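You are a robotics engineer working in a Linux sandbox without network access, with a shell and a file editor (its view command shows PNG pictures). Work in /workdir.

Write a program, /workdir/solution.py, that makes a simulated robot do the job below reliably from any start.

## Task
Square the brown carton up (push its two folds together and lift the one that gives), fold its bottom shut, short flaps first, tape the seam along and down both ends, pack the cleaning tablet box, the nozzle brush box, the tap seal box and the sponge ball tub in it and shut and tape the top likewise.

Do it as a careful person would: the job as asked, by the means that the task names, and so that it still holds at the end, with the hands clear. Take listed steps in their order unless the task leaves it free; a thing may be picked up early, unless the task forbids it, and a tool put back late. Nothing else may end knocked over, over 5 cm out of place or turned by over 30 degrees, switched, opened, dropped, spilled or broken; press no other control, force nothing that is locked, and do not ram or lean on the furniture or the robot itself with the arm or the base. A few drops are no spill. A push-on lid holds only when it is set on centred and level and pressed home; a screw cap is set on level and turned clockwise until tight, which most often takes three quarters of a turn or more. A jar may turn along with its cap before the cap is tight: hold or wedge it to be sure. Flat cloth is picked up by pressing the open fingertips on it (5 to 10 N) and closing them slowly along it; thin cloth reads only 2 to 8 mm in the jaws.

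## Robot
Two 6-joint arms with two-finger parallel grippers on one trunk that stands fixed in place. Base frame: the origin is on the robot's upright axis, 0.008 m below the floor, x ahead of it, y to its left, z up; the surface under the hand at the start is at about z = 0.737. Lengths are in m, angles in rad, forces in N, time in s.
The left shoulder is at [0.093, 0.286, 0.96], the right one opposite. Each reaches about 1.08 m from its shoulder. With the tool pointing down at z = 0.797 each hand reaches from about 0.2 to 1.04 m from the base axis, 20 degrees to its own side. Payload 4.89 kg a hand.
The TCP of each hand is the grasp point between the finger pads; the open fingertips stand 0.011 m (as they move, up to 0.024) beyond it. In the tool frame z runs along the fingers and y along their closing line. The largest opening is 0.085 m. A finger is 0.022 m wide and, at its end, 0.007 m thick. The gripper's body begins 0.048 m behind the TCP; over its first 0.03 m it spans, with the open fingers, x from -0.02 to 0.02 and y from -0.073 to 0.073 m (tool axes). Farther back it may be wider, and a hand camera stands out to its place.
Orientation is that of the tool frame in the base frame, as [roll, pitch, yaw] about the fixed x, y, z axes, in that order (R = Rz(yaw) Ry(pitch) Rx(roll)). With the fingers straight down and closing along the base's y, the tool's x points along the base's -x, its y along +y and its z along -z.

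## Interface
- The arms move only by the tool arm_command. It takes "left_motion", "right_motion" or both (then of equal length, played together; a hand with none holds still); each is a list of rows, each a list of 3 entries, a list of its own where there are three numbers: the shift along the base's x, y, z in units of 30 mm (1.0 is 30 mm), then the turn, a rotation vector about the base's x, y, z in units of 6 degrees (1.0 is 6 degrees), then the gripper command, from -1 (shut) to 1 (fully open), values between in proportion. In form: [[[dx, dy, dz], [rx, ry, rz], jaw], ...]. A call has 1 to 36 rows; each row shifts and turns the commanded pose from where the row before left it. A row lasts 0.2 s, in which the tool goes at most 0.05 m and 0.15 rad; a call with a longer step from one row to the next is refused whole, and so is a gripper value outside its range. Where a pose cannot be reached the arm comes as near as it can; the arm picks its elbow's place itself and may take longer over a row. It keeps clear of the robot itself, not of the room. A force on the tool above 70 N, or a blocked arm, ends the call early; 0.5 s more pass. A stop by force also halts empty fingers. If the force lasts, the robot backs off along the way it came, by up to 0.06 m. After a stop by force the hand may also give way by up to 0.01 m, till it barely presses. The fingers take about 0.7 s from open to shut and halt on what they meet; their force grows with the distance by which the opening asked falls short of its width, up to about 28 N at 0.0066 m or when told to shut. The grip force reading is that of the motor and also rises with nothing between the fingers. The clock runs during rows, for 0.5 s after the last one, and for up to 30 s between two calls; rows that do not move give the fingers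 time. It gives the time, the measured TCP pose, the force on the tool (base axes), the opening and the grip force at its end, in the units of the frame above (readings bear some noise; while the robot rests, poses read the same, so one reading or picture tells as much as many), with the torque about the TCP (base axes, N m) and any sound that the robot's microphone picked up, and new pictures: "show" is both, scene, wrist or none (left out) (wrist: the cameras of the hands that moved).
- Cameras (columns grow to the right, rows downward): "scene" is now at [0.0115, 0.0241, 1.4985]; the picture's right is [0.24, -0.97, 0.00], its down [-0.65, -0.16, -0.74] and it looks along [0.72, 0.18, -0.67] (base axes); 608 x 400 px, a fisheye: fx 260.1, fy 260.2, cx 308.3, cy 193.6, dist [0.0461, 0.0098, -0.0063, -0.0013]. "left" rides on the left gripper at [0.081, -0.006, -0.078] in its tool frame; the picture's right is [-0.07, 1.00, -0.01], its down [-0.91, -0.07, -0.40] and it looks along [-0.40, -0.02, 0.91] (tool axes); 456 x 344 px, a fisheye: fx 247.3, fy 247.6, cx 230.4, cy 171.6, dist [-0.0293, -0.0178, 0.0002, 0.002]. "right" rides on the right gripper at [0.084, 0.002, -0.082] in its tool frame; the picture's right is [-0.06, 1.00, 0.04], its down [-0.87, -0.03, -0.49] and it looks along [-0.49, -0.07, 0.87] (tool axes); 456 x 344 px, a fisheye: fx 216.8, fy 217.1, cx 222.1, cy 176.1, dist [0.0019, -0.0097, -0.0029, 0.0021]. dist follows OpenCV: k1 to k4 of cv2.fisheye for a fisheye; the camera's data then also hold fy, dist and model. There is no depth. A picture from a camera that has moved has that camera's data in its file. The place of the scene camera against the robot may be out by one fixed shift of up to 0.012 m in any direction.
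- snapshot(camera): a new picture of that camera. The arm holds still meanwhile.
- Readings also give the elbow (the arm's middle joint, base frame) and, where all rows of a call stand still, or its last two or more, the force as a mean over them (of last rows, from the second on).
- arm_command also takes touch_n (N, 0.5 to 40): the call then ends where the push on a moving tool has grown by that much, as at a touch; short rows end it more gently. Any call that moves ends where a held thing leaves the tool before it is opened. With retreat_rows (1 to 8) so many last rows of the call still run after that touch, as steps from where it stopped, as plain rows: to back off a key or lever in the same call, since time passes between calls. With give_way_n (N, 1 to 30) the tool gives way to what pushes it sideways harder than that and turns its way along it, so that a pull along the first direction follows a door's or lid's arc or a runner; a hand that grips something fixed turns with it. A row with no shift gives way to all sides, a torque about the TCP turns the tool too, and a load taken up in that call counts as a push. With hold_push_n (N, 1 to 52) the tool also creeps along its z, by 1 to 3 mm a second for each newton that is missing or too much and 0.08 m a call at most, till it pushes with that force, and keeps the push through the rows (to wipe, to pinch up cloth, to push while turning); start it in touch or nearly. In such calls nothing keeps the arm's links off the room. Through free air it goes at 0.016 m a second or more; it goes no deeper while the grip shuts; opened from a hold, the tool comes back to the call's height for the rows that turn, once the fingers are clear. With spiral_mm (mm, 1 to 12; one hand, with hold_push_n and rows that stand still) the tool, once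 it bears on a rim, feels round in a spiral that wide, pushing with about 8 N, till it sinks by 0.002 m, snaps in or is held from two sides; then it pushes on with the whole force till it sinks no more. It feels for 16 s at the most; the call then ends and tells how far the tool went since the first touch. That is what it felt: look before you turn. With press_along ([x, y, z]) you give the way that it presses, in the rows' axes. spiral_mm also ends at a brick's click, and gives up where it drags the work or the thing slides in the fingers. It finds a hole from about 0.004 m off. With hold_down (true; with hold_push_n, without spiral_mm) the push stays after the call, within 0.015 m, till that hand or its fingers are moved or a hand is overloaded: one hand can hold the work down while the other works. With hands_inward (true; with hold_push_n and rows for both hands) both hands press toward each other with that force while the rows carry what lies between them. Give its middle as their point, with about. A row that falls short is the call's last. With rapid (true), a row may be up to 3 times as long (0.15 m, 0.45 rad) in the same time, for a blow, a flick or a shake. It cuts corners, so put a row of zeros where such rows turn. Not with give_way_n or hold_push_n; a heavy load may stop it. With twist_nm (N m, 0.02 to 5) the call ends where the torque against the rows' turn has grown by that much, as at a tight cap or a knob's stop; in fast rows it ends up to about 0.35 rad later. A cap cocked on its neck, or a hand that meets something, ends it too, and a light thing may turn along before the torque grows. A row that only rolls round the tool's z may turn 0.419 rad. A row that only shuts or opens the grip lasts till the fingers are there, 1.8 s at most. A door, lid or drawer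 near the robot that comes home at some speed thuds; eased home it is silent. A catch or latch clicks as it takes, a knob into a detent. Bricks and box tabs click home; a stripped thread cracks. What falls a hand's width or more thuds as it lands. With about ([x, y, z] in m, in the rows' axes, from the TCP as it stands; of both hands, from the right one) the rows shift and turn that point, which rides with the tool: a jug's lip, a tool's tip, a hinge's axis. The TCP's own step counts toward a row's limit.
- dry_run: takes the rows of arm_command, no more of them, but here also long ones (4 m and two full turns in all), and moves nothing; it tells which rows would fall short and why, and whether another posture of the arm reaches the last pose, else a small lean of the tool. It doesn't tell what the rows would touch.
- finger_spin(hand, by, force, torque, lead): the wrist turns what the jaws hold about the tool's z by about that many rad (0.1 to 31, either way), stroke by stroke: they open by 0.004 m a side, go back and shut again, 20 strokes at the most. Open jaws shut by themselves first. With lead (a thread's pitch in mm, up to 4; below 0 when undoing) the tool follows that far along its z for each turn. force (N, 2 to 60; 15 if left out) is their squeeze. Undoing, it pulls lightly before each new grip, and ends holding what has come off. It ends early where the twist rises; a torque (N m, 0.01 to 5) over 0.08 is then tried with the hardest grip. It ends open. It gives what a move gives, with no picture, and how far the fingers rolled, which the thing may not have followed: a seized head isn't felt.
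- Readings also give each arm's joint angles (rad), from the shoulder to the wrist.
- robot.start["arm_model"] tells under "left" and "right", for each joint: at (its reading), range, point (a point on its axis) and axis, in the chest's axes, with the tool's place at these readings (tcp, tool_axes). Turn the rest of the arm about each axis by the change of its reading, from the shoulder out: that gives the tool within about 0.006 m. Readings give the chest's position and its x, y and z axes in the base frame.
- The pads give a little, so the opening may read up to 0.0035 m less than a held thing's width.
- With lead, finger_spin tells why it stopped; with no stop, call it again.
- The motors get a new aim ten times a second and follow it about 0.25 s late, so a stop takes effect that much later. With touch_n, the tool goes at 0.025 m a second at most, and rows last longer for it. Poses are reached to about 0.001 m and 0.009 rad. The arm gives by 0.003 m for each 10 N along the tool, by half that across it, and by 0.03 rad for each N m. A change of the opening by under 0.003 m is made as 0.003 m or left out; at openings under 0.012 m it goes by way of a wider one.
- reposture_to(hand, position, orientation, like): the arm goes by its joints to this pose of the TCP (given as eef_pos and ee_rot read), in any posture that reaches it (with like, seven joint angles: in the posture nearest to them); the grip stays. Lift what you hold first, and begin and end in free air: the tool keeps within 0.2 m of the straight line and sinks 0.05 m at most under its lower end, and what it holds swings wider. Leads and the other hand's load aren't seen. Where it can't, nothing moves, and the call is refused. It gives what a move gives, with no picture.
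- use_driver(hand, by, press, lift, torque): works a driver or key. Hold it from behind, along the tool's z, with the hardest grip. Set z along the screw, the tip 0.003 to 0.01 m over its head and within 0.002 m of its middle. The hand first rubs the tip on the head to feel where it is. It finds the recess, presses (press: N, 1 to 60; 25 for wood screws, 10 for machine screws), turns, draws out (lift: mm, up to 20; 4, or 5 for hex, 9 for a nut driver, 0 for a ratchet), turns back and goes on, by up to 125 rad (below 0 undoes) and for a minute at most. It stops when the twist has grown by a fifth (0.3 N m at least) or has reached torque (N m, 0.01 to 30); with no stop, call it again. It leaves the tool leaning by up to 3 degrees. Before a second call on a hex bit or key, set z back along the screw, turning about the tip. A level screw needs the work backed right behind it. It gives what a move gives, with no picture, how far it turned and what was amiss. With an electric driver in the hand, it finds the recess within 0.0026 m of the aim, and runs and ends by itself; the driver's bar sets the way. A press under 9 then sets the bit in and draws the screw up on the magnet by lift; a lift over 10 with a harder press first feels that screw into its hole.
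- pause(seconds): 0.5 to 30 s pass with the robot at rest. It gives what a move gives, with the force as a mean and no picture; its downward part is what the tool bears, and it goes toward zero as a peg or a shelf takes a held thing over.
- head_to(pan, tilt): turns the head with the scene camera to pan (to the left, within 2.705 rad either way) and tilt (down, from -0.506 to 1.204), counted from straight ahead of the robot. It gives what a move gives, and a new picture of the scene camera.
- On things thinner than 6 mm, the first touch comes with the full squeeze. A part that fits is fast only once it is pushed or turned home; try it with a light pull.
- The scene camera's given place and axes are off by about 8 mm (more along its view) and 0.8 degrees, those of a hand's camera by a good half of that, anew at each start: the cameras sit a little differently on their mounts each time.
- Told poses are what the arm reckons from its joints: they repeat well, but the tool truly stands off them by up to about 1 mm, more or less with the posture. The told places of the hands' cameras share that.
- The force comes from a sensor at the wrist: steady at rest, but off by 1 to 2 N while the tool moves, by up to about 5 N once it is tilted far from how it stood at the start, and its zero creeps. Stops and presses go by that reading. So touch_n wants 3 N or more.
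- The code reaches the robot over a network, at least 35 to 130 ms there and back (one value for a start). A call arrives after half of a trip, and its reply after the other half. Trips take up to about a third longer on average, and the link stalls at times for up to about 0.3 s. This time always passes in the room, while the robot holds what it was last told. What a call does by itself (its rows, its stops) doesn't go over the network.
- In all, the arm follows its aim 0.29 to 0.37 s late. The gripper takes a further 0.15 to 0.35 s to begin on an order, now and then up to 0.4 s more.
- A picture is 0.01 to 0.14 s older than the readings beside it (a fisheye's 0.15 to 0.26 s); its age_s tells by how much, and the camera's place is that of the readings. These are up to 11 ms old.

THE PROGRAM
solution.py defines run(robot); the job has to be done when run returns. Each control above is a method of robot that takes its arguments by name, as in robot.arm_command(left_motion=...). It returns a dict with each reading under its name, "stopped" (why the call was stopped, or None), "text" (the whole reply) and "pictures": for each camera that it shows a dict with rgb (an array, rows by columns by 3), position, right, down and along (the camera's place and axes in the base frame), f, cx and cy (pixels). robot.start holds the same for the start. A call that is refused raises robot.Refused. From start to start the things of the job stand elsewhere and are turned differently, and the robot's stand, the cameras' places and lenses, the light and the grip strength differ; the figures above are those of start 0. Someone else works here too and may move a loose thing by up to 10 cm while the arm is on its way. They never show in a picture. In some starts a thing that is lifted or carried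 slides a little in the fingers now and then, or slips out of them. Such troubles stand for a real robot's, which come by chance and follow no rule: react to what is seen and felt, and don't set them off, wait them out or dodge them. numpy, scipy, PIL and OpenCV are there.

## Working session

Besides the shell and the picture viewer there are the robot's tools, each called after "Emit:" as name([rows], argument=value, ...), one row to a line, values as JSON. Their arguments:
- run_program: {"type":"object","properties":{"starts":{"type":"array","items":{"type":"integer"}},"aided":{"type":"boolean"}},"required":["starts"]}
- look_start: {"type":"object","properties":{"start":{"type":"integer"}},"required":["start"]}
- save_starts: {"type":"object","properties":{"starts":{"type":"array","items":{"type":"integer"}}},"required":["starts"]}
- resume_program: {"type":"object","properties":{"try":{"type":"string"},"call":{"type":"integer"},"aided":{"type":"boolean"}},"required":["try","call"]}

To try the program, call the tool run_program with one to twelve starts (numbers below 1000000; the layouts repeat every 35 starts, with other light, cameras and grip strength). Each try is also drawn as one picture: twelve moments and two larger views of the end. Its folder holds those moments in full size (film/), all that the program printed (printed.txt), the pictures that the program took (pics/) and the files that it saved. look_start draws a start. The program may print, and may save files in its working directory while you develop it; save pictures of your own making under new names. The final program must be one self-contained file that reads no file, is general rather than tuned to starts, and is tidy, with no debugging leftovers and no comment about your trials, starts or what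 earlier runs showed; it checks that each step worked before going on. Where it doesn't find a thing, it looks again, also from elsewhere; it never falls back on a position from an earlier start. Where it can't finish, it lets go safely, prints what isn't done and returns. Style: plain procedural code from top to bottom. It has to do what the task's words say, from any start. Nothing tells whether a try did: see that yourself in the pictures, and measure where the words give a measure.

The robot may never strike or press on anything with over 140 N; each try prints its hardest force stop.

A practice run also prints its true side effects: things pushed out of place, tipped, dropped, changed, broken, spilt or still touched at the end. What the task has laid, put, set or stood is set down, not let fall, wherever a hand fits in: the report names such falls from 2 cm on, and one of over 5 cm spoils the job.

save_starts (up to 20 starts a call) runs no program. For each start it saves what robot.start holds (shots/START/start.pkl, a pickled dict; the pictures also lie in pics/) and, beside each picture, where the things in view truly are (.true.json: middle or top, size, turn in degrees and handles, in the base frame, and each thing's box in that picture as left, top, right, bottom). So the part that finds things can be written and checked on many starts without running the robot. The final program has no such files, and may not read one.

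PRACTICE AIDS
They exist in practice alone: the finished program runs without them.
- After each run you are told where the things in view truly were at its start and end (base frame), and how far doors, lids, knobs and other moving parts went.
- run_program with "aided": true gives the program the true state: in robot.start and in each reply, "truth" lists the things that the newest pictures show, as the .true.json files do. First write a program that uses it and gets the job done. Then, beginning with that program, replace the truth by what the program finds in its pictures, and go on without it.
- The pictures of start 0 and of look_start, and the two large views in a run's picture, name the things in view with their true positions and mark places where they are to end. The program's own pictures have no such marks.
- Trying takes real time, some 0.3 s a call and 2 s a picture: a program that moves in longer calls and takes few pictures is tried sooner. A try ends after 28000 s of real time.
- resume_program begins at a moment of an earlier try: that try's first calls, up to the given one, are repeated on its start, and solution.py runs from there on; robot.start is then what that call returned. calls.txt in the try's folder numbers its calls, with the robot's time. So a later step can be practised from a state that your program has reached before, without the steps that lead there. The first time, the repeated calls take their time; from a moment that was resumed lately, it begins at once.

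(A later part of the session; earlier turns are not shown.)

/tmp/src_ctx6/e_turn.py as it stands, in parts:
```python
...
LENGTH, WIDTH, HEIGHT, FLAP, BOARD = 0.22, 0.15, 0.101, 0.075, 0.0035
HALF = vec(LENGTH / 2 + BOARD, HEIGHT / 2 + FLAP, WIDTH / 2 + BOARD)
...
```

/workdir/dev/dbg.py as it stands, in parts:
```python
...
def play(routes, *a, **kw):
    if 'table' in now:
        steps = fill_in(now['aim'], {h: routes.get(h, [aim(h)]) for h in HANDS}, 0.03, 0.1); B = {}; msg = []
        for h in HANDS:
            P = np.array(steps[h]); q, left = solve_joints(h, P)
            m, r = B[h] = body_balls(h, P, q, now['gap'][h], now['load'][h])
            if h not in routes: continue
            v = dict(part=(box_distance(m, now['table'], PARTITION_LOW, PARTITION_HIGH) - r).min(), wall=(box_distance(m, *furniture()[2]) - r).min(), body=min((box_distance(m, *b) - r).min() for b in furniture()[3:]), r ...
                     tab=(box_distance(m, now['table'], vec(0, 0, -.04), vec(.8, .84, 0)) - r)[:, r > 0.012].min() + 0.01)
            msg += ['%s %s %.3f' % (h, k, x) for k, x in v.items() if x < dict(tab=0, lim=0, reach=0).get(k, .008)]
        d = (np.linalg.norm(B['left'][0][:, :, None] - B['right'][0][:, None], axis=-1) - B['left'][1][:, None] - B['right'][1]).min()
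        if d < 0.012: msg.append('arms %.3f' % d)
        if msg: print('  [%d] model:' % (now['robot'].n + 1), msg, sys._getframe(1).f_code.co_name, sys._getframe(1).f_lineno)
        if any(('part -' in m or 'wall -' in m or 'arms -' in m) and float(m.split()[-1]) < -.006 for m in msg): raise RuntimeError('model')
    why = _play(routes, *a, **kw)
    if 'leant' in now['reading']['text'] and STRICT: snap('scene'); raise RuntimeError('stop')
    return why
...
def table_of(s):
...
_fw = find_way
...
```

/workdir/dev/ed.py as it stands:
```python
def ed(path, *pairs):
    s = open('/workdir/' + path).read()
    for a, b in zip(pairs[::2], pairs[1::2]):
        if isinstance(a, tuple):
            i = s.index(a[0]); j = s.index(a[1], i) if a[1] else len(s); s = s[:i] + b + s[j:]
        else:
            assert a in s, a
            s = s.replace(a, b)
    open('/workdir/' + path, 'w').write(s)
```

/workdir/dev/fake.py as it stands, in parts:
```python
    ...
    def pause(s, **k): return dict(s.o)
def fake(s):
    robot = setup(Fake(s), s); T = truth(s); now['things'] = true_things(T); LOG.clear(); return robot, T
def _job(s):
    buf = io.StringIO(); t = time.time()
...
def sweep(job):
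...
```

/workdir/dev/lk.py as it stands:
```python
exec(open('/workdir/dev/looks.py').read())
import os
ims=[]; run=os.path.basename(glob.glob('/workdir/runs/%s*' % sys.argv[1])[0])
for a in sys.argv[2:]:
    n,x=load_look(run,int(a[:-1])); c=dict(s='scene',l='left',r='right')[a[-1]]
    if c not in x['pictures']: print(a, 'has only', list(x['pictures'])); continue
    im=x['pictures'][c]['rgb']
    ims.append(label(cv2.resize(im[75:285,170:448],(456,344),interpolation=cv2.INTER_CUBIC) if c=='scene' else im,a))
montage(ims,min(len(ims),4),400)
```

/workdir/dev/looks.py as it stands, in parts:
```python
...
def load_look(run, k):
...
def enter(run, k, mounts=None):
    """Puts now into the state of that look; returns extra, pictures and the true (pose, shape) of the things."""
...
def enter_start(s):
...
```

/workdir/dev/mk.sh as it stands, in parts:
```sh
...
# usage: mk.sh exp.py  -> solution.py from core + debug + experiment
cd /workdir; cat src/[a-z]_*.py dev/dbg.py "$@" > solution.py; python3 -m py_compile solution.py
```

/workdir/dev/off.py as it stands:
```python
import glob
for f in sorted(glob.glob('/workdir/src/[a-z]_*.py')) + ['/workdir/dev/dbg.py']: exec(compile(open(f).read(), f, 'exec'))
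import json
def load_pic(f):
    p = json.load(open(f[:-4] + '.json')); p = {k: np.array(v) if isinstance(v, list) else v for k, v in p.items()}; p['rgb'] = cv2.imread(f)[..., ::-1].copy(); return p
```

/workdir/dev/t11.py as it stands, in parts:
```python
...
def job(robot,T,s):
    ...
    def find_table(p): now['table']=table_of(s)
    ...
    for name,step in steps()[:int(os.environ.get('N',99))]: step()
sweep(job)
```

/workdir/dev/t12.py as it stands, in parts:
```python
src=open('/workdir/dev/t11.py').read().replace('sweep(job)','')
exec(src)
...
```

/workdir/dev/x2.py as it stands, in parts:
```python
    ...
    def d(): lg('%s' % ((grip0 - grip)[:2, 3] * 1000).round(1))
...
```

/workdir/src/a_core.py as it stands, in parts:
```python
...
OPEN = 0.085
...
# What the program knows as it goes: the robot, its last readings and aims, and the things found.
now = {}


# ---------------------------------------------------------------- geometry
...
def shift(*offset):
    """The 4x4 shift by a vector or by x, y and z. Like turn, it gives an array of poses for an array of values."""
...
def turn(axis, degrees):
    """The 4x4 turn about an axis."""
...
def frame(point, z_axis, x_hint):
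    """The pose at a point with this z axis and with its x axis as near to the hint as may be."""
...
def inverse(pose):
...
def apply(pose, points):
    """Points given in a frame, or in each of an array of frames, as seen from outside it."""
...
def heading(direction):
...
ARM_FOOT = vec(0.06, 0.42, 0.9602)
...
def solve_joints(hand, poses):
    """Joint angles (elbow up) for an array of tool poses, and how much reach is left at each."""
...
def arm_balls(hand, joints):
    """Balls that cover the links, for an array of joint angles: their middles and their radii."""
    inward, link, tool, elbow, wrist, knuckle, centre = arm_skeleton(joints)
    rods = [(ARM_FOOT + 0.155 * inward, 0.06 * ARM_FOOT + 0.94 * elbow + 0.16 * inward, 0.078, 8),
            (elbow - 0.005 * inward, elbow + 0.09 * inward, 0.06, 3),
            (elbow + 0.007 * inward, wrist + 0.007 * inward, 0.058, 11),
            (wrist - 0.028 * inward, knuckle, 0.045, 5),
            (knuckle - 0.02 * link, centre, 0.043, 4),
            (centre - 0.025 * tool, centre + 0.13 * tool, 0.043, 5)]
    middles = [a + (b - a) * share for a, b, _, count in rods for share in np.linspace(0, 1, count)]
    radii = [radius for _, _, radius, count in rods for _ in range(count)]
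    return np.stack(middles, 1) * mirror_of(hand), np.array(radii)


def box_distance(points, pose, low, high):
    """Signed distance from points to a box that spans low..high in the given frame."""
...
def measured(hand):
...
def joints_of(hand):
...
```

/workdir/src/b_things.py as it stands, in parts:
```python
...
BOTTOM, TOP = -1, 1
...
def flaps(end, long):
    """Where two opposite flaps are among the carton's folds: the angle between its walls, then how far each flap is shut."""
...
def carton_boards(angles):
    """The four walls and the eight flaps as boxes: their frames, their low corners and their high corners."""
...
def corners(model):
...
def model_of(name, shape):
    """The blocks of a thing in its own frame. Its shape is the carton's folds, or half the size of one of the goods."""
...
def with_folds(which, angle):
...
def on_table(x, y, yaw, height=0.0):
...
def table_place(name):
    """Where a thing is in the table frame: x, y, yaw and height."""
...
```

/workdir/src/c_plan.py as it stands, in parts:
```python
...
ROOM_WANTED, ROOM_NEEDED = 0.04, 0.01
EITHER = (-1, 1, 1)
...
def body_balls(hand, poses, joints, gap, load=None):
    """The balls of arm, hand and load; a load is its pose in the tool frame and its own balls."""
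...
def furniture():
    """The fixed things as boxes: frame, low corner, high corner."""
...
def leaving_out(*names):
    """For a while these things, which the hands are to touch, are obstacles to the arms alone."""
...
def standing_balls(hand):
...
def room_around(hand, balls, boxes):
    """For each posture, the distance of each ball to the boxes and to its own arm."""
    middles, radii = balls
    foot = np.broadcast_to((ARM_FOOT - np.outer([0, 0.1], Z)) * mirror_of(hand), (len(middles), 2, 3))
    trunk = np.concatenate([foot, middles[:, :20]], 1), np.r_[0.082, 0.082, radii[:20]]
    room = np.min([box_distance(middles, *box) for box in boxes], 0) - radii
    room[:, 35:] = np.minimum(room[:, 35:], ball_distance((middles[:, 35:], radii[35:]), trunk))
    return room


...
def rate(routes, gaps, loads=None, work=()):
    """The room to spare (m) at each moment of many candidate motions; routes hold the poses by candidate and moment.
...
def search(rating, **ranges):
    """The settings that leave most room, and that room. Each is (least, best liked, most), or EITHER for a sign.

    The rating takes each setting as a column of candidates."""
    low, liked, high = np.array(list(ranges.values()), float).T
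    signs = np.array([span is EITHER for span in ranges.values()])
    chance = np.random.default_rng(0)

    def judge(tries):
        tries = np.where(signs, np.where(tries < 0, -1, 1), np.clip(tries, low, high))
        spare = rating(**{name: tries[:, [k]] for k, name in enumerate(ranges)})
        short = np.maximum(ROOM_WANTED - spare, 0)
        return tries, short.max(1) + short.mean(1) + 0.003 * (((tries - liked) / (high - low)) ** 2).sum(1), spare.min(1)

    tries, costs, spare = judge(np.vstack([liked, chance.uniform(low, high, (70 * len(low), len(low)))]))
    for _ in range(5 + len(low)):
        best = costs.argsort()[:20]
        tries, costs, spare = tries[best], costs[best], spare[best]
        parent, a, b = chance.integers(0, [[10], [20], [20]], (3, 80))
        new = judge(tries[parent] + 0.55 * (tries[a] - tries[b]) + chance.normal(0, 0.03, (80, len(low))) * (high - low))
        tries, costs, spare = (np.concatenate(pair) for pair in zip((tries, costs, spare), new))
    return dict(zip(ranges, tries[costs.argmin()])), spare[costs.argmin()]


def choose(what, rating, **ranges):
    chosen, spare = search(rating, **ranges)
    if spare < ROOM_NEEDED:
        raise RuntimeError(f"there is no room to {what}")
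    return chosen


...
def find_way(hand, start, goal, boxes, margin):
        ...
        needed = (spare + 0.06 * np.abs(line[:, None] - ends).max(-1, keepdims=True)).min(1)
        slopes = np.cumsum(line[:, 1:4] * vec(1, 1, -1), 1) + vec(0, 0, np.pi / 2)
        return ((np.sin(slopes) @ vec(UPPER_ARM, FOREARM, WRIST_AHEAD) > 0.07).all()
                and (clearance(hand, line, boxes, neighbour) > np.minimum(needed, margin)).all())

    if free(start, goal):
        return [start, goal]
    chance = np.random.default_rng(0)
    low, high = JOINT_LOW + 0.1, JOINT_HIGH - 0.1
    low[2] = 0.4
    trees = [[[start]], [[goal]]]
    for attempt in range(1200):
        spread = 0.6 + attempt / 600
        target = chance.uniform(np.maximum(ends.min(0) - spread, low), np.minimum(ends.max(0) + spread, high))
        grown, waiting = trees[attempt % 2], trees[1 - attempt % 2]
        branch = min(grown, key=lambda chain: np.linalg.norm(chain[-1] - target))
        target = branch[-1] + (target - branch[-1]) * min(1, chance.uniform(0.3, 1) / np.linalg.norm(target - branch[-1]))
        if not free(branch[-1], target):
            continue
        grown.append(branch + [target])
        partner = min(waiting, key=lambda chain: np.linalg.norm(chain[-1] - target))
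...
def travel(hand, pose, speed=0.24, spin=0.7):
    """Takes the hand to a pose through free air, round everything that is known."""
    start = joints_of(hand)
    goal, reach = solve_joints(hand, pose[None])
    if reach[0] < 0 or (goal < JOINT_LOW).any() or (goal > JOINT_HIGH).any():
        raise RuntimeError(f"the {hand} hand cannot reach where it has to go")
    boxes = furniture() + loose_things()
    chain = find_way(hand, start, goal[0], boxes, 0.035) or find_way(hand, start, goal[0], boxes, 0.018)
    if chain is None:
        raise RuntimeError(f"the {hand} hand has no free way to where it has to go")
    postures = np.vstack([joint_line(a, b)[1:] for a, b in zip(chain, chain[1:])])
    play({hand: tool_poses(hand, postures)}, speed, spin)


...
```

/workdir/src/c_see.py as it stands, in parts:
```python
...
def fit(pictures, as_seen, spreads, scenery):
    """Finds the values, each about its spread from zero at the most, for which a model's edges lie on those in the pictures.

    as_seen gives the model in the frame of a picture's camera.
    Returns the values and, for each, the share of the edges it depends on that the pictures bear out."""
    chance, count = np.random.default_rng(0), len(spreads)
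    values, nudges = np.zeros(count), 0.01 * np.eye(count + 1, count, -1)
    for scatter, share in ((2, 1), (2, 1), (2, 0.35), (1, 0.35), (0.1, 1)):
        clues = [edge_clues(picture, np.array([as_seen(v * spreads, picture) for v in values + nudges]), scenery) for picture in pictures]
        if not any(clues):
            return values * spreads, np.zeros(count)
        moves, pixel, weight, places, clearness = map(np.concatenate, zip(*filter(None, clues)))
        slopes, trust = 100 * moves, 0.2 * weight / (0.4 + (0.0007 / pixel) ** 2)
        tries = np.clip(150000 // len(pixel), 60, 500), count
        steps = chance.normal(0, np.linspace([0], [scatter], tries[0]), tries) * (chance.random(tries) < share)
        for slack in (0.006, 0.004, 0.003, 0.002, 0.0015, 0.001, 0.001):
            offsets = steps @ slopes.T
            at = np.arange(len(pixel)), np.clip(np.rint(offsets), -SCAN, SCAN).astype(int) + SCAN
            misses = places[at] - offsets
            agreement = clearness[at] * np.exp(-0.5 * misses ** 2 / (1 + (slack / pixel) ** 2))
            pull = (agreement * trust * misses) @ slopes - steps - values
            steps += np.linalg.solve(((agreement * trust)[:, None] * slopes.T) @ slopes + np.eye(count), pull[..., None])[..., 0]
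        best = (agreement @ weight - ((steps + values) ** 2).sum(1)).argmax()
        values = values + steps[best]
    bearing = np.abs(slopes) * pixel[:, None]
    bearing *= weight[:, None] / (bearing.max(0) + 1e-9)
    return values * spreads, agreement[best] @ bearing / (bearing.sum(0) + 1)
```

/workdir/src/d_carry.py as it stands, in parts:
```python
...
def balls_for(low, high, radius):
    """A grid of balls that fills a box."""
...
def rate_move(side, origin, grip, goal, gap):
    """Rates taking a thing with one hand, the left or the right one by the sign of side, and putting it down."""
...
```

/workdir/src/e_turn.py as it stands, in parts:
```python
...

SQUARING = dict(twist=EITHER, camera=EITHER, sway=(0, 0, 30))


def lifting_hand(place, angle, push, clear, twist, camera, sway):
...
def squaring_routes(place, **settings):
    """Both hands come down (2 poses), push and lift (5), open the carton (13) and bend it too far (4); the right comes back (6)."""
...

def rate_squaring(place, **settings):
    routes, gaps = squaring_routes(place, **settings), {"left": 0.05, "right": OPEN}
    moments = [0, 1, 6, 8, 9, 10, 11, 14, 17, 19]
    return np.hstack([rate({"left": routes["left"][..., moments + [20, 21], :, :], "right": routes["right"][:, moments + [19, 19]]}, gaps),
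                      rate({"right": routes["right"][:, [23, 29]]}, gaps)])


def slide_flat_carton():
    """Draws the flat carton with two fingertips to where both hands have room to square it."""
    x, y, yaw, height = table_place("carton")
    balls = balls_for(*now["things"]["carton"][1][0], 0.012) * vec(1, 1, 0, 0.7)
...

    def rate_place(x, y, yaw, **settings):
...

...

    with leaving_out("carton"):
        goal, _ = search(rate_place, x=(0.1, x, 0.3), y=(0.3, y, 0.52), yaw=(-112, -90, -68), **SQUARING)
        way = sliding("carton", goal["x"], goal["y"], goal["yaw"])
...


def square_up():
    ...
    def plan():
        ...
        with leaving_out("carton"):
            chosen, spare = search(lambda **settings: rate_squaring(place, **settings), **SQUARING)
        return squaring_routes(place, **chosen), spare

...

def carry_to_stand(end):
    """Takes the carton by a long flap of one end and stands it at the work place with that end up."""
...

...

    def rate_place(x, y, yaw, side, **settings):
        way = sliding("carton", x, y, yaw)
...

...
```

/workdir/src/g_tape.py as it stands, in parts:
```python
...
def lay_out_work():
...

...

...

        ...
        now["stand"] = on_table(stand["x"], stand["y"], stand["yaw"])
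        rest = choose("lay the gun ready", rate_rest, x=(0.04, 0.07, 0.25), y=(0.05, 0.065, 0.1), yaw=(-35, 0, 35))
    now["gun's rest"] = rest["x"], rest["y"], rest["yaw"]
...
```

```bash
cd /workdir && export OMP_NUM_THREADS=1 OPENBLAS_NUM_THREADS=1 && cat > dev/t13.py <<'E'
exec(open('/workdir/dev/fake.py').read())
for s in range(35):
    fake(s); m,r=standing_balls('right'); d=box_distance(m,*furniture()[1])-r
    if d.min()<.05: print(s,'%.3f'%d.min(),d.argmin(),apply(inverse(now['table']),m[d.argmin()]).round(3),'hand %.3f'%d[27:].min())
exec(open('/workdir/dev/looks.py').read())
n,x=load_look('085_start34',18); now.update(n); 
for P in (measured('right'),measured('right')@shift(0,0,.06)):
  m,r=body_balls('right',P[None],solve_joints('right',P[None])[0],.04); d=box_distance(m[0],*furniture()[0])-r; print(d[18:28].round(3), (box_distance(m[0],*furniture()[1])-r).min())
E
python3 dev/t13.py
```

```text
1 0.037 17 [0.21  0.043 0.56 ] hand 0.220
4 0.040 18 [0.2   0.034 0.599] hand 0.197
5 0.044 22 [0.216 0.042 0.58 ] hand 0.197
6 0.020 22 [0.227 0.014 0.564] hand 0.176
7 0.025 18 [0.222 0.039 0.602] hand 0.193
8 -0.000 18 [ 0.228 -0.007  0.581] hand 0.154
9 0.029 22 [0.24  0.044 0.522] hand 0.188
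10 0.033 22 [ 0.207 -0.018  0.549] hand 0.150
11 -0.018 17 [ 0.245 -0.008  0.612] hand 0.161
12 0.012 22 [ 0.228 -0.024  0.569] hand 0.135
13 -0.008 16 [0.252 0.022 0.581] hand 0.208
15 -0.008 22 [ 0.25  -0.002  0.543] hand 0.148
16 0.005 22 [ 0.236 -0.009  0.557] hand 0.148
17 0.031 22 [0.222 0.027 0.539] hand 0.190
18 0.032 22 [0.236 0.044 0.511] hand 0.189
19 -0.020 17 [ 0.248 -0.005  0.604] hand 0.165
20 0.018 18 [0.227 0.034 0.565] hand 0.182
21 0.021 18 [0.214 0.021 0.549] hand 0.182
25 -0.003 17 [0.236 0.009 0.588] hand 0.177
27 0.016 19 [0.247 0.048 0.569] hand 0.168
28 0.023 18 [0.212 0.02  0.578] hand 0.185
29 0.012 22 [ 0.23  -0.002  0.567] hand 0.160
30 -0.011 22 [0.259 0.007 0.58 ] hand 0.148
31 0.032 16 [0.224 0.051 0.544] hand 0.237
32 0.022 22 [0.221 0.006 0.582] hand 0.172
33 0.005 20 [0.242 0.031 0.582] hand 0.147
[0.126 0.092 0.061 0.034 0.023 0.052 0.087 0.125 0.163 0.161] 0.30771544241210225
[0.11  0.074 0.038 0.004 0.01  0.019 0.047 0.081 0.118 0.115] 0.2770612430610162
```

```bash
cd /workdir && export OMP_NUM_THREADS=1 OPENBLAS_NUM_THREADS=1 && cat > dev/t13.py <<'E'
exec(open('/workdir/dev/looks.py').read())
for k in (18,19,20,21):
  n,x=load_look('085_start34',k); now.update(n); P=measured('right')@shift(0,0,.06); q=solve_joints('right',P[None])[0]
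  m,r=body_balls('right',P[None],q,.04); print(q.round(2), joints_of('right').round(2),'gun',np.round(table_place('gun'),3)); print(apply(inverse(now['table']),m[0][[11,19,21,22,26,30]]).round(3).tolist())
E
python3 dev/t13.py; python3 dev/lk.py 085_start34 18s 19s
```

```text
[[0.89 1.09 1.68 4.34 2.32 1.57]] [0.97 1.07 1.77 4.41 2.41 1.57] gun [  0.079   0.065 -33.024   0.029]
[[-0.049, 0.085, 0.421], [-0.032, 0.197, 0.128], [-0.028, 0.225, 0.055], [0.006, 0.22, 0.055], [-0.154, 0.244, 0.055], [-0.154, 0.244, 0.155]]
[[0.89 1.09 1.68 4.35 2.33 1.57]] [0.97 1.07 1.77 4.42 2.41 1.57] gun [  0.079   0.065 -33.024   0.029]
[[-0.049, 0.085, 0.42], [-0.032, 0.197, 0.128], [-0.028, 0.225, 0.055], [0.006, 0.22, 0.055], [-0.154, 0.244, 0.055], [-0.154, 0.244, 0.155]]
[[0.89 1.1  1.68 4.35 2.32 1.57]] [0.97 1.07 1.77 4.42 2.4  1.57] gun [  0.079   0.065 -33.024   0.029]
[[-0.049, 0.085, 0.42], [-0.032, 0.197, 0.127], [-0.028, 0.225, 0.054], [0.007, 0.22, 0.054], [-0.153, 0.244, 0.054], [-0.154, 0.243, 0.154]]
[[0.89 1.09 1.68 4.34 2.32 1.57]] [0.97 1.07 1.78 4.41 2.4  1.57] gun [  0.079   0.065 -33.024   0.029]
[[-0.049, 0.085, 0.421], [-0.032, 0.196, 0.128], [-0.028, 0.224, 0.055], [0.007, 0.218, 0.055], [-0.153, 0.243, 0.055], [-0.153, 0.243, 0.155]]
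```

View /workdir/runs/085_start34/film.png

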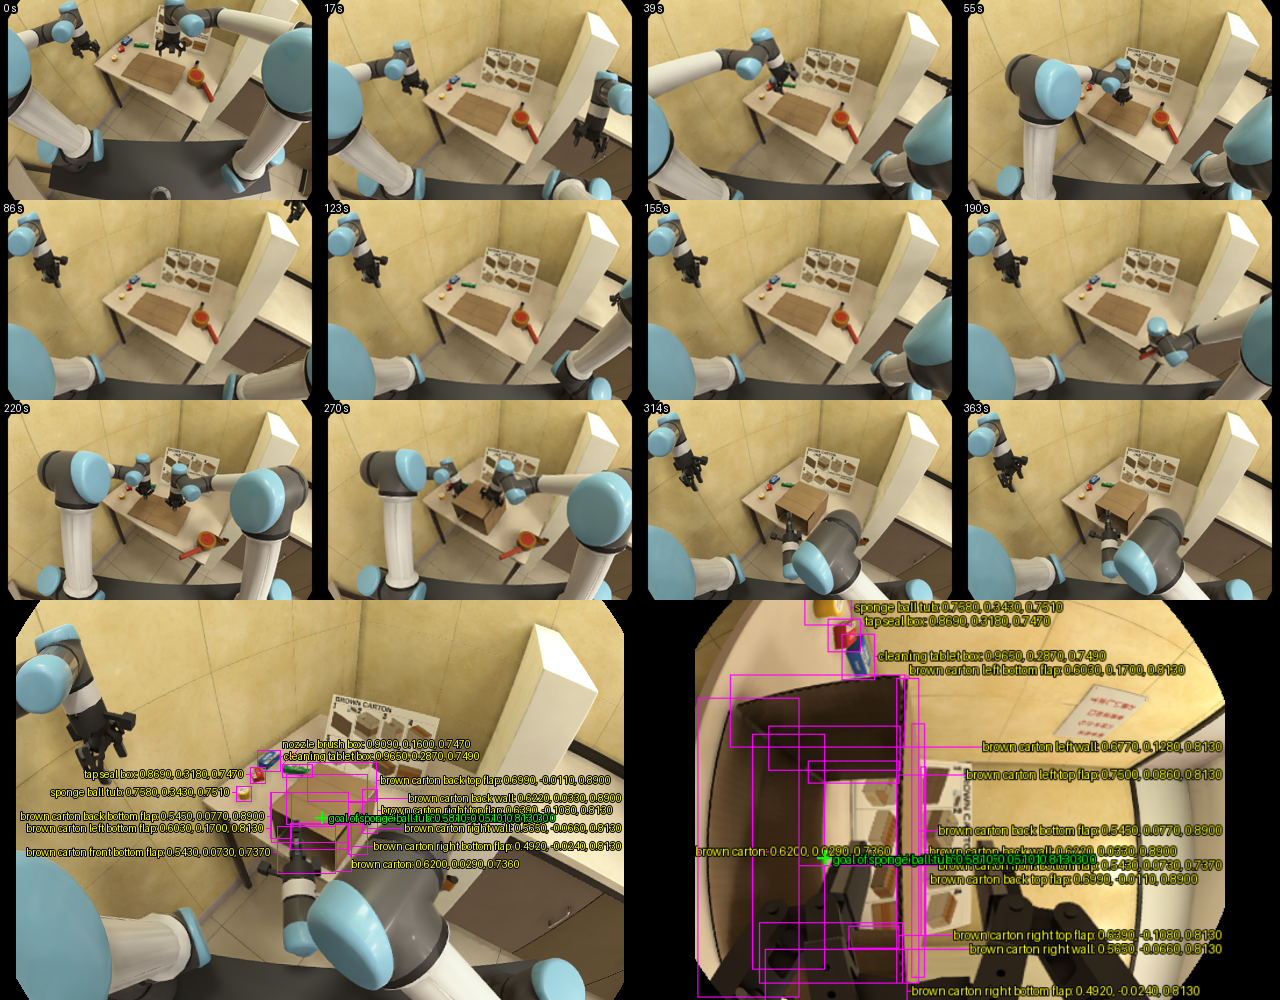

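```bash
cd /workdir && export OMP_NUM_THREADS=1 OPENBLAS_NUM_THREADS=1 && python3 - <<'E'
import sys; sys.path.insert(0,'dev')
from ed import ed
ed('src/a_core.py',
'            (elbow + 0.007 * inward, wrist + 0.007 * inward, 0.058, 11),\n','            (elbow + 0.007 * inward, 0.1 * elbow + 0.9 * wrist + 0.007 * inward, 0.046, 10),\n            (wrist - 0.01 * inward, wrist, 0.063, 1),\n')
ed('src/c_plan.py','np.r_[0.082, 0.082, radii[:20]]','np.r_[0.082, 0.082, np.maximum(radii[:20], 0.055)]')
ed('dev/dbg.py',"if any(('part -' in m","if now['robot'].n > 8 and any(('part -' in m","        if msg: print('  [%d] model:'","        if msg and now['robot'].n > 8: print('  [%d] model:'")
E
python3 dev/p1.py; echo; Q=.016 timeout 560 python3 dev/t11.py 22 33 8 10 34 11 | grep -v -e 'plan pack' -e 'way .* 0.035' | cut -c1-200
```

```text
Counter({'the arm would meet the other arm': 195, 'every row is in reach': 165})
cam cam 1 -11 -11 -11 | fa kn 1 -2 -2 -2 | fa w3 2 -11 -3 4 | kn cam 1 -10 -10 -10 | uE cam 2 -14 -9 -4 | uE kn 1 -3 -3 -3 | uE w1 2 -8 -6 -4 | uE w2 7 -4 -3 2 | uE w3 15 -2 4 9 | up w1 1 -4 -4 -4 | w0 kn 1 10 10 10 | w0 tip 3 -11 -2 4 | w0 w2 2 1 2 3 | w0 w3 1 -5 -5 -5 | w1 cam 1 -12 -12 -12 | w1 kn 6 -9 -5 -3 | w1 tip 3 -10 -5 -1 | w1 w2 1 -7 -7 -7 | w1 w3 8 -12 -8 -1 | w2 body 1 6 6 6 | w2 cam 2 -7 -3 1 | w2 kn 15 -10 -7 1 | w2 tip 7 -8 -4 1 | w2 w2 3 -9 -8 -7 | w2 w3 22 -11 -7 11 | w3 body 8 -7 1 11 | w3 cam 7 -13 -11 -9 | w3 kn 17 -11 -6 7 | w3 tip 26 -11 -4 4 | w3 w3 28 -13 -7 9 | 
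22 40 40 32 40 39 40 40 40 40 21 12 23 40 -34 34 40 34 34 40 29 40 40 33 40 21 40 (28s)
  plan lay_out_work  0.012@2/4 x=0.11 y=0.10 yaw=-24 | 0l.room=0.012@0 0l.work=0.016@1 0l.joints=0.013@1
  plan plan  -0.035@1/14 twist=-1 camer=1 sway=30 | 0r.things=-0.035@1
  way left 0.018 None 0.0s [ 0.35  0.82  0.87  1.69  0.65 -0.9 ] [ 1.08  0.87  1.67  3.3   1.67 -3.04] [0.008 0.003] [58 21]
  FAIL the left hand has no free way to where it has to go ['job:28', '<lambda>:28', 'tape_seam:174', 'put:103', 'carry:86', 'travel:221']
33 39 40 33 40 32 40 33 40 40 34 9 (9s)
  plan lay_out_work  0.009@3/4 x=0.13 y=0.07 yaw=-35 | 0l.room=0.009@1
  FAIL there is no room to lay the gun ready ['job:28', 'lay_out_work:70', 'choose:160']
 8 39 40 33 40 32 40 33 40 40 27 40 40 -28 40 40 40 40 40 37 40 40 40 33 40 31 40 39 38 40 39 26 25 40 (41s)
  plan plan  -0.028@1/14 twist=-1 camer=1 sway=30 | 0r.room=-0.028@1
  way left 0.018 None 2.6s [-0.    1.41  2.23 -1.07  0.49  1.57] [ 0.59  0.54  1.43  2.    1.99 -1.65] [0.03  0.042] [40 49]
  FAIL the left hand has no free way to where it has to go ['job:28', '<lambda>:29', 'stand_up:188', 'carry_to_stand:130', 'put:103', 'carry:86', 'travel:221']
10 40 40 33 40 33 40 33 40 40 40 35 38 40 40 40 40 40 -19 39 19 -6 (15s)
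  plan carry_to_stand  -0.019@0/6 side=-1 secon=1 camer=1 about=-1 along=0.04 slant=-50 | 1l.room=-0.019@0
  plan clamp_and_move  -0.006@1/9 lrock=7 llean=20 lcame=-1 rrock=13 rlean=20 rcame=1 | 0r.room=-0.006@1 0r.reach=-0.005@0 0b.arms=-0.003@3
  FAIL there is no room to clamp the carton ['job:28', '<lambda>:26', 'stand_up:188', 'carry_to_stand:124', 'slide_carton:177', 'clamp_and_move:155', 'choose:160']
34 40 40 33 40 33 40 33 40 40 38 40 40 40 3 40 40 40 40 40 1 37 40 37 40 40 40 33 40 38 40 39 39 40 40 40 40 40 38 40 40 20 -48 40 40 34 -48 38 -48 40 39 40 40 32 40 38 40 39 39 40 40 40 40 40 40 40 4
  plan plan  0.003@11/14 twist=-1 camer=1 sway=9 | 0l.room=0.003@11
  plan carry_to_stand  0.002@0/6 side=1 secon=1 camer=1 about=1 along=-0.04 slant=-26 | 3r.room=0.002@0 3r.joints=0.002@1
11 39 40 33 40 33 40 34 40 40 37 40 26 40 -222 40 40 40 40 40 30 40 40 33 40 40 40 40 39 40 40 40 22 31 40 40 40 40 40 37 40 40 40 31 40 40 40 39 40 40 40 37 40 40 26 40 40 (48s)
  plan plan  -0.223@11/14 twist=-1 camer=1 sway=13 | 0l.reach=-0.223@11
```

```bash
cd /workdir && export OMP_NUM_THREADS=1 OPENBLAS_NUM_THREADS=1 && python3 - <<'E'
import sys; sys.path.insert(0,'dev')
from ed import ed
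ed('src/a_core.py',
'(ARM_FOOT + 0.155 * inward, 0.06 * ARM_FOOT + 0.94 * elbow + 0.16 * inward, 0.078, 8),\n','(ARM_FOOT + 0.145 * inward, 0.17 * ARM_FOOT + 0.83 * elbow + 0.145 * inward, 0.063, 7),\n            (0.05 * ARM_FOOT + 0.95 * elbow + 0.16 * inward, elbow, 0.08, 1),\n')
ed('src/g_tape.py','y=(0.05, 0.065, 0.1), yaw=(-35, 0, 35)','y=(0.05, 0.065, 0.13), yaw=(-70, 0, 35)')
E
python3 dev/p1.py; echo; Q=.025 N=5 timeout 560 python3 dev/t11.py 22 33 10 5 | grep -v -e 'plan pack' -e 'way .* 0.035' | cut -c1-200; sed -n 100,129p dev/dbg.py
```

```text
Counter({'the arm would meet the other arm': 195, 'every row is in reach': 165})
cam cam 1 -11 -11 -11 | fa kn 1 -2 -2 -2 | fa w3 2 -11 -3 4 | kn cam 1 -10 -10 -10 | uE cam 2 -19 -13 -7 | uE kn 1 -3 -3 -3 | uE w1 2 -13 -5 3 | uE w2 7 -10 -8 -3 | uE w3 16 -7 0 6 | w0 kn 1 10 10 10 | w0 tip 3 -11 -2 4 | w0 w2 2 1 2 3 | w0 w3 1 -5 -5 -5 | w1 cam 1 -12 -12 -12 | w1 kn 6 -9 -5 -3 | w1 tip 3 -10 -5 -1 | w1 w2 1 -7 -7 -7 | w1 w3 8 -12 -8 -1 | w2 body 1 6 6 6 | w2 cam 2 -7 -3 1 | w2 kn 15 -10 -7 1 | w2 tip 7 -8 -4 1 | w2 w2 3 -9 -8 -7 | w2 w3 22 -11 -7 11 | w3 body 8 -7 1 11 | w3 cam 7 -13 -11 -9 | w3 kn 17 -11 -6 7 | w3 tip 26 -11 -4 4 | w3 w3 28 -13 -7 9 | 
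22 40 40 32 40 39 40 40 40 40 20 40 37 40 38 38 38 40 37 (12s)
  plan lay_out_work  0.021@11/37 x=0.11 y=0.30 yaw=-144 ahead=-0.07 ahead=-17 ahead=-25 aside=0.08 aside=-4 aside=34 aside=91 | 1l.room=0.021@7 3l.room=0.021@7 3l.reach=0.024@7
33 39 40 33 40 32 40 33 40 40 40 21 35 29 40 35 35 40 28 40 (15s)
  plan lay_out_work  0.022@3/4 x=0.07 y=0.10 yaw=-47 | 0l.room=0.022@1 0l.work=0.022@1
10 40 40 33 40 33 40 33 40 40 34 38 40 40 40 40 40 1 39 22 -2 (14s)
  plan carry_to_stand  0.001@1/6 side=-1 secon=1 camer=1 about=-1 along=0.04 slant=-50 | 1l.room=0.002@0 1l.joints=0.001@1 3r.joints=0.001@0
  plan clamp_and_move  0.023@7/9 lrock=8 llean=27 lcame=1 rrock=-57 rlean=20 rcame=1 | 0r.room=0.023@7 0r.things=0.024@4 0r.work=0.023@4
  plan clamp_and_move  -0.002@8/9 lrock=3 llean=21 lcame=-1 rrock=14 rlean=20 rcame=1 | 0r.room=-0.002@8 0r.joints=0.001@0
  FAIL there is no room to clamp the carton ['job:28', '<lambda>:26', 'stand_up:188', 'carry_to_stand:124', 'slide_carton:177', 'clamp_and_move:155', 'choose:160']
 5 39 40 34 40 33 40 33 40 40 40 35 40 -5 40 40 40 40 40 35 40 (15s)
  plan plan  -0.006@11/14 twist=-1 camer=1 sway=6 | 0l.room=-0.006@11
    while f.f_code.co_name in ('choose', 'plan_move', 'plan_slide'): f = f.f_back
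    what = f.f_code.co_name + ' ' + str(f.f_locals.get('name', ''))[:3]
    v = rating(**{k: np.array([[v]]) for k, v in p.items()}); LOG.append((what, m))
    if m < QUIET: print('  plan %s %.3f@%d/%d' % (what, m, v.argmin(), v.size), fmt(p) if len(p) < 11 else '', '|', ' '.join('%d%s.%s=%.3f@%d' % (i, k[0][0], k[1], v.min(), v.argmin()) for i, sp in enumerate(now['spare']) for k, v in sp.items() if m - 1e-4 < v.min() < m + .004))
    return p, m
def fmt(p): return ' '.join('%s=%.*f' % (k.replace('left_', 'l').replace('right_', 'r')[:5], 2 if abs(v) < 1 else 0, v) for k, v in p.items())
def true_things(T=None):
    out = {}
    for k, t in (T or TRUTH).items():
        if 'size' in t and 'centre' in t and k != 'brown carton':
            P = shift(t['centre']) @ turn(Z, t['yaw']); h = vec(*t['size']) / 2
            if 'gun' in k: out['gun'] = (P, BOXES["gun"])
            else: out[k] = (P, [(-h, h)])
    out.setdefault('carton leaflet', (now['table'], [(vec(.44, .1, 0), vec(.7, .72, .27))]))
    return out
_fw = find_way
def dump(name, **extra):
    pickle.dump((dict({k: v for k, v in now.items() if k not in ('robot', 'spare')}, reading={k: v for k, v in now['reading'].items() if k != 'pictures'}), extra), open(name, 'wb'))
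def find_way(hand, start, goal, boxes, margin):
    t = time.time(); c = _fw(hand, start, goal, boxes, margin)
    if c is None or time.time() - t > 3:
        r = clearance(hand, np.array([start, goal]), boxes, standing_balls(other(hand)))
        print('  way', hand, margin, c and len(c), '%.1fs' % (time.time() - t), start.round(2), goal.round(2), r.min(1).round(3), r.argmin(1))
        if c is None: dump('way.pkl', args=(hand, start, goal, boxes, margin))
    return c
def mark(name, **extra):
    now['reading'] = now['robot'].pause(seconds=.5); dump(name + '.pkl', **extra); print('MARK', name, 'clock', now['reading']['clock'])
def restore(robot):
    import base64, zlib
    robot = setup(robot); n, extra = pickle.loads(zlib.decompress(base64.b64decode(STATE))); n.pop('reading'); now.update(n); return robot, extra
```

```bash
cd /workdir && export OMP_NUM_THREADS=1 OPENBLAS_NUM_THREADS=1 && python3 - <<'E'
import sys; sys.path.insert(0,'dev')
from ed import ed
ed('src/e_turn.py',
'SQUARING = dict(twist=EITHER, camera=EITHER, sway=(0, 0, 30))\n','''SQUARING = dict(twist=EITHER, camera=EITHER, sway=(0, 0, 30))
BY_FLAP = dict(roll=EITHER, about=EITHER, along=(-0.04, 0, 0.04), slant=(-50, 0, 50))
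''',
('def rate_squaring','def slide_flat'),'''def rate_squaring(place, twist, camera, sway, side, **by_flap):
    """Rates squaring the carton at a place, and taking it from there to stand it up."""
    routes, gaps = squaring_routes(place, twist=twist, camera=camera, sway=sway), {"left": 0.05, "right": OPEN}
    moments = [0, 1, 6, 8, 9, 10, 11, 14, 17, 19]
    standing = flap_grip_and_goal(with_folds(0, 90), BOTTOM, np.ones_like(side), **by_flap)
    return np.hstack([rate({"left": routes["left"][..., moments + [20, 21], :, :], "right": routes["right"][:, moments + [19, 19]]}, gaps),
                      rate({"right": routes["right"][:, [23, 29]]}, gaps),
                      np.maximum(rate_move(side, place @ shift(0, 0, HALF[2]), *standing, 0.04) / 2 + 0.02, ROOM_NEEDED)])


''',
'yaw=(-112, -90, -68), **SQUARING)','yaw=(-112, -90, -68), side=EITHER, **SQUARING, **BY_FLAP)',
'''rate_squaring(place, **settings), **SQUARING)
        return squaring_routes(place, **chosen), spare''','''rate_squaring(place, **settings), side=EITHER, **SQUARING, **BY_FLAP)
        return squaring_routes(place, **{name: chosen[name] for name in SQUARING}), spare''',
('def carry_to_stand','    def rate_place(x, y, yaw, side'),'''def flap_grip_and_goal(angles, end, second, roll, about, along, slant):
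    """A grip on a long flap of one end of a carton with these folds, and its pose at the work place with that end up."""
    hinge = carton_boards(angles)[0][3 + flaps(end, True)][1 * (second > 0)]
    height = (-end * corners(model_of("carton", angles))[..., 1]).max()
    return (hinge @ shift(along, FLAP - 0.006, 0) @ turn(Z, slant) @ frame((0, 0, 0), -Y, X) @ turn(Z, 90 - 90 * roll),
            now["stand"] @ turn(Z, 90 - 90 * about) @ shift(0, 0, height) @ turn(X, 90 * end))


def carry_to_stand(end):
    """Takes the carton by a long flap of one end and stands it at the work place with that end up."""
    balls, ranges = balls_for(*now["things"]["carton"][1][0], 0.025), dict(BY_FLAP, second=EITHER)

    def grip_and_goal(**settings):
        return flap_grip_and_goal(now["shapes"]["carton"], end, **settings)

''')
ed('src/c_plan.py','''    chance = np.random.default_rng(0)

    def judge''','''
    def judge''','''    chance = np.random.default_rng(0)
    low, high = JOINT''','''    low, high = JOINT''',
'''    for attempt in range(1200):
        spread = 0.6 + attempt / 600''','''    for attempt in range(attempts):
        spread = 0.6 + attempt % 1200 / 600''',
'def find_way(hand, start, goal, boxes, margin):','def find_way(hand, start, goal, boxes, margin, attempts):',
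'boxes, 0.035) or find_way(hand, start, goal[0], boxes, 0.018)','boxes, 0.035, 1200) or find_way(hand, start, goal[0], boxes, 0.018, 6000)')
ed('src/c_see.py','    chance, count = np.random.default_rng(0), len(spreads)\n','    count = len(spreads)\n')
ed('src/a_core.py','now = {}\n','now = {}\nchance = np.random.default_rng(0)\n')
ed('dev/dbg.py','def find_way(hand, start, goal, boxes, margin):\n    t = time.time(); c = _fw(hand, start, goal, boxes, margin)','def find_way(hand, start, goal, boxes, margin, n):\n    t = time.time(); c = _fw(hand, start, goal, boxes, margin, n)',
'if c is None or time.time() - t > 3:','if c is None and margin < .03 or time.time() - t > 8:')
ed('dev/fake.py','def fake(s):\n','def fake(s):\n    global chance; import os; chance = np.random.default_rng(int(os.environ.get("SEED", 0)))\n')
E
Q=.022 N=5 timeout 570 python3 dev/t11.py > dev/sweep.txt; dev/sw.sh dev/sweep.txt
```

```text
# 0 
  plan lay_out_work  0.019@19/37 x=0.11 y=0.30 yaw=-117 ahead=-0.04 ahead=-15 ahead=-25 aside=-0.02 aside=-17 aside=18 aside=96 | 1b.arms=0.022@3 2r.reach=0.019@0 3b.arms# 1 # 2 # 3 # 4 # 5 # 6 # 7 # 8 # 9 #10 
  plan slide_flat_carton  0.019@14/27  | 
  plan carry_to_stand  -0.002@0/6 side=1 roll=1 about=1 along=-0.00 slant=50 secon=1 | 3r.room=-0.002@0 3r.work=-0.002@0
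  plan clamp_and_move  -0.016@7/9 lrock=6 llean=24 lcame=1 rrock=-57 rlean=20 rcame=1 | 0r.room=-0.016@7
  FAIL there is no room to clamp the carton ['job:28', '<lambda>:26', 'stand_up:196', 'carry_to_stand:132', 'slide_carton:185', 'clamp_and_move:163', 'choose:159']#11 #12 #13 #14 #15 #16 #17 #18 #19 
  plan slide_gun  0.022@1/9 side=-1 camer=-1 tilt=7 | 0l.room=0.022@1#20 #21 #22 
  plan lay_out_work  0.021@11/37 x=0.11 y=0.30 yaw=-144 ahead=-0.05 ahead=-29 ahead=-18 aside=-0.03 aside=22 aside=22 aside=106 | 1l.room=0.021@7 3l.room=0.021@7 3l.reach#23 #24 #25 #26 #27 #28 #29 #30 #31 #32 #33 #34 
```

```bash
cd /workdir && export OMP_NUM_THREADS=1 OPENBLAS_NUM_THREADS=1 && cat > dev/t13.py <<'E'
src=open('/workdir/dev/t11.py').read().replace('sweep(job)',''); exec(src); os.environ['N']='3'
job(*fake(10),10); print({k:np.round(table_place(k)[:3],2).tolist() for k in now['things']}, (inverse(now['table'])@now['stand'])[:2,3], heading((inverse(now['table'])@now['stand'])[:3,0]))
QUIET=-9
with leaving_out('carton'):
  for x in (.16,.21,.26,.3):
    for y in (.33,.42,.5):
      o=[]
      for yaw in (-112,-90,-68):
        place=on_table(x,y,yaw)
        a=search(lambda **s: rate_squaring(place,side=s['sway']*0+1,roll=1,about=1,along=0,slant=0,**s)[:,:14] if 0 else np.hstack([rate({h:r[...,[0,1,6,9,11,14,19],:,:] for h,r in squaring_routes(place,**s).items()},{'left':.05,'right':OPEN})]),**SQUARING)[1]
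        c,b=search(lambda side,**s: rate_move(side,place@shift(0,0,HALF[2]),*flap_grip_and_goal(with_folds(0,90),BOTTOM,np.ones_like(side),**s),.04),side=EITHER,**BY_FLAP)
        o.append('%3d %3d (%d %d %d %d)'%(a*1000,b*1000,c['side'],c['roll'],c['about'],c['slant']))
      print(x,y,' | '.join(o))
E
python3 dev/t13.py
```

```text
{'leaflet': [0.47, 0.42, -0.0], 'carton': [0.17, 0.41, -90.36], 'gun': [0.23, 0.06, 16.4], 'tap seal box': [0.15, 0.69, 19.64], 'cleaning tablet box': [0.04, 0.65, -92.36], 'sponge ball tub': [0.15, 0.78, 40.64], 'nozzle brush box': [0.24, 0.73, -81.36]} [0.2   0.317] -160.0
0.16 0.33  72  35 (-1 1 -1 -46) |  23 -63 (1 1 1 50) | -11  21 (-1 1 1 50)
0.16 0.42  66  36 (-1 1 -1 -34) |  51  -6 (-1 1 1 -50) | -32  -1 (1 1 1 44)
0.16 0.5 -22  36 (-1 1 -1 -20) | -40  34 (-1 1 -1 -46) | -37  -1 (1 1 1 41)
0.21 0.33  47  36 (-1 -1 1 -50) |  16 -22 (1 1 1 50) | -54   4 (-1 1 1 50)
0.21 0.42  67  37 (-1 1 -1 -27) |  40  24 (-1 1 1 -50) |  30  -1 (1 1 1 30)
0.21 0.5 -40  37 (-1 1 -1 -15) | -40  35 (-1 1 -1 -44) | -40  -1 (1 1 1 31)
0.26 0.33  17  37 (-1 -1 1 -50) | -18  10 (-1 1 -1 -50) | -66  -5 (1 1 1 20)
0.26 0.42  43  37 (-1 1 -1 -21) |  40  34 (-1 1 -1 -49) |  -5  -1 (1 1 1 17)
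0.26 0.5   8  37 (-1 1 -1 -9) | -33  36 (-1 -1 1 -50) | -40  -1 (1 1 1 29)
0.3 0.33  17  37 (-1 -1 1 -50) | -43  -1 (1 1 1 28) | -36  -1 (1 1 1 4)
0.3 0.42  40  36 (-1 1 -1 -30) |  40  35 (-1 -1 1 -50) | -14  -1 (1 1 1 16)
0.3 0.5   3  37 (-1 1 -1 -20) |  -8  36 (-1 -1 1 -49) | -40  -1 (1 1 1 27)
```

```bash
cd /workdir && export OMP_NUM_THREADS=1 OPENBLAS_NUM_THREADS=1 && python3 - <<'E'
import sys; sys.path.insert(0,'dev')
from ed import ed
ed('src/c_plan.py',('    tries, costs, spare = judge(np.vstack','def choose'),'''    def evolve(count):
        tries, costs, spare = judge(np.vstack([liked, chance.uniform(low, high, (count, len(low)))]))
        for _ in range(5 + len(low)):
            best = costs.argsort()[:20]
            tries, costs, spare = tries[best], costs[best], spare[best]
            parent, a, b = chance.integers(0, [[10], [20], [20]], (3, 80))
            varied = tries[parent] + 0.55 * (tries[a] - tries[b]) + chance.normal(0, 0.03, (80, len(low))) * (high - low)
            new = judge(np.where(chance.random(varied.shape) < 0.06, chance.uniform(low, high, varied.shape), varied))
            tries, costs, spare = (np.concatenate(pair) for pair in zip((tries, costs, spare), new))
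        return costs.min(), dict(zip(ranges, tries[costs.argmin()])), spare[costs.argmin()]

    found = evolve(70 * len(low))
    for effort in (150, 300):
        if found[2] < 0.025:
            found = min(found, evolve(effort * len(low)), key=lambda result: result[0])
    return found[1:]


'''.replace('varied','mixed'))
E
for k in 1 2 3; do SEED=$k Q=.022 N=5 timeout 570 python3 dev/t11.py 10 0 | cut -c1-150; done
```

```text
10 40 40 33 40 33 40 33 40 40 34 38 40 10 38 40 38 38 40 37 40 (31s)
  plan plan  0.010@14/20 side=1 twist=-1 camer=1 sway=0.76 roll=1 about=1 along=0.00 slant=-11 | 
 0 39 34 40 38 40 33 40 40 22 40 40 19 35 40 35 35 40 30 40 (64s)
  plan plan  0.019@1/20 side=1 twist=-1 camer=1 sway=19 roll=1 about=1 along=0.00 slant=19 | 0r.room=0.020@6 0r.things=0.019@1 4r.joints=0.023@1
10 40 40 33 40 33 40 33 40 40 34 38 40 19 38 40 38 38 40 36 40 (33s)
  plan plan  0.020@15/20 side=-1 twist=-1 camer=1 sway=0.52 roll=1 about=1 along=0.04 slant=-50 | 
 0 39 34 40 38 40 33 40 40 25 40 40 21 38 40 38 38 40 38 40 (33s)
  plan plan  0.021@1/20 side=-1 twist=-1 camer=1 sway=19 roll=1 about=1 along=0.00 slant=19 | 0r.room=0.021@6 0r.things=0.021@1
10 40 40 33 40 33 40 33 40 40 40 34 38 40 10 38 40 38 38 40 37 40 (32s)
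  plan plan  0.010@14/20 side=1 twist=-1 camer=1 sway=0.56 roll=1 about=1 along=0.00 slant=-12 | 
 0 39 34 40 38 40 33 40 40 22 40 40 18 37 40 37 37 40 35 40 (66s)
  plan plan  0.018@1/20 side=1 twist=-1 camer=1 sway=21 roll=1 about=1 along=-0.00 slant=19 | 0r.things=0.018@1 4r.room=0.021@1
```

```bash
cd /workdir && export OMP_NUM_THREADS=1 OPENBLAS_NUM_THREADS=1 && cat > dev/v8.py <<'E'
exec(open('/workdir/dev/looks.py').read())
from multiprocessing import Pool
def err(a,b): d=(inverse(b)@a); return '%d,%d/%d'%(*1000*d[:2,3],heading(d[:3,0]))
def job(a):
    if isinstance(a,int): ps,T=enter_start(a); s=a
    else: x,ps,T=enter(*a); s=int(a[0].split('start')[1])
    t=time.time(); find_table(ps[:1]); return '%s %s %.2f'%(a if s is a else '%d:%d'%(s,a[1]),err(now['table'],table_of(s)),now['support'])
with Pool(2) as P: print(*P.map(job,[(r,k) for r in ('085_start10','085_start19','085_start34','085_start92') for k in (1,2)]+list(range(35))),sep=' | ')
E
time python3 dev/v8.py; python3 dev/lk.py 085_start10 1s 2s
```

```text
multiprocessing.pool.RemoteTraceback: 
"""
Traceback (most recent call last):
  File "/workdir/dev/v8.py", line 6, in job
    else: x,ps,T=enter(*a); s=int(a[0].split('start')[1])
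                 ~~~~~^^^^
  File "<string>", line 20, in enter
  File "/workdir/dev/dbg.py", line 113, in true_things
    out.setdefault('carton leaflet', (now['table'], [(vec(.44, .1, 0), vec(.7, .72, .27))]))
                                      ~~~^^^^^^^^^
KeyError: 'table'
"""

The above exception was the direct cause of the following exception:

Traceback (most recent call last):
  File "/workdir/dev/v8.py", line 8, in <module>
    with Pool(2) as P: print(*P.map(job,[(r,k) for r in ('085_start10','085_start19','085_start34','085_start92') for k in (1,2)]+list(range(35))),sep=' | ')
                              ~~~~~^^^^^^^^^^^^^^^^^^^^^^^^^^^^^^^^^^^^^^^^^^^^^^^^^^^^^^^^^^^^^^^^^^^^^^^^^^^^^^^^^^^^^^^^^^^^^^^^^^^^^^^^^^^^^^^
KeyError: 'table'

real	0m57.819s
user	1m32.226s
sys	0m4.535s
```

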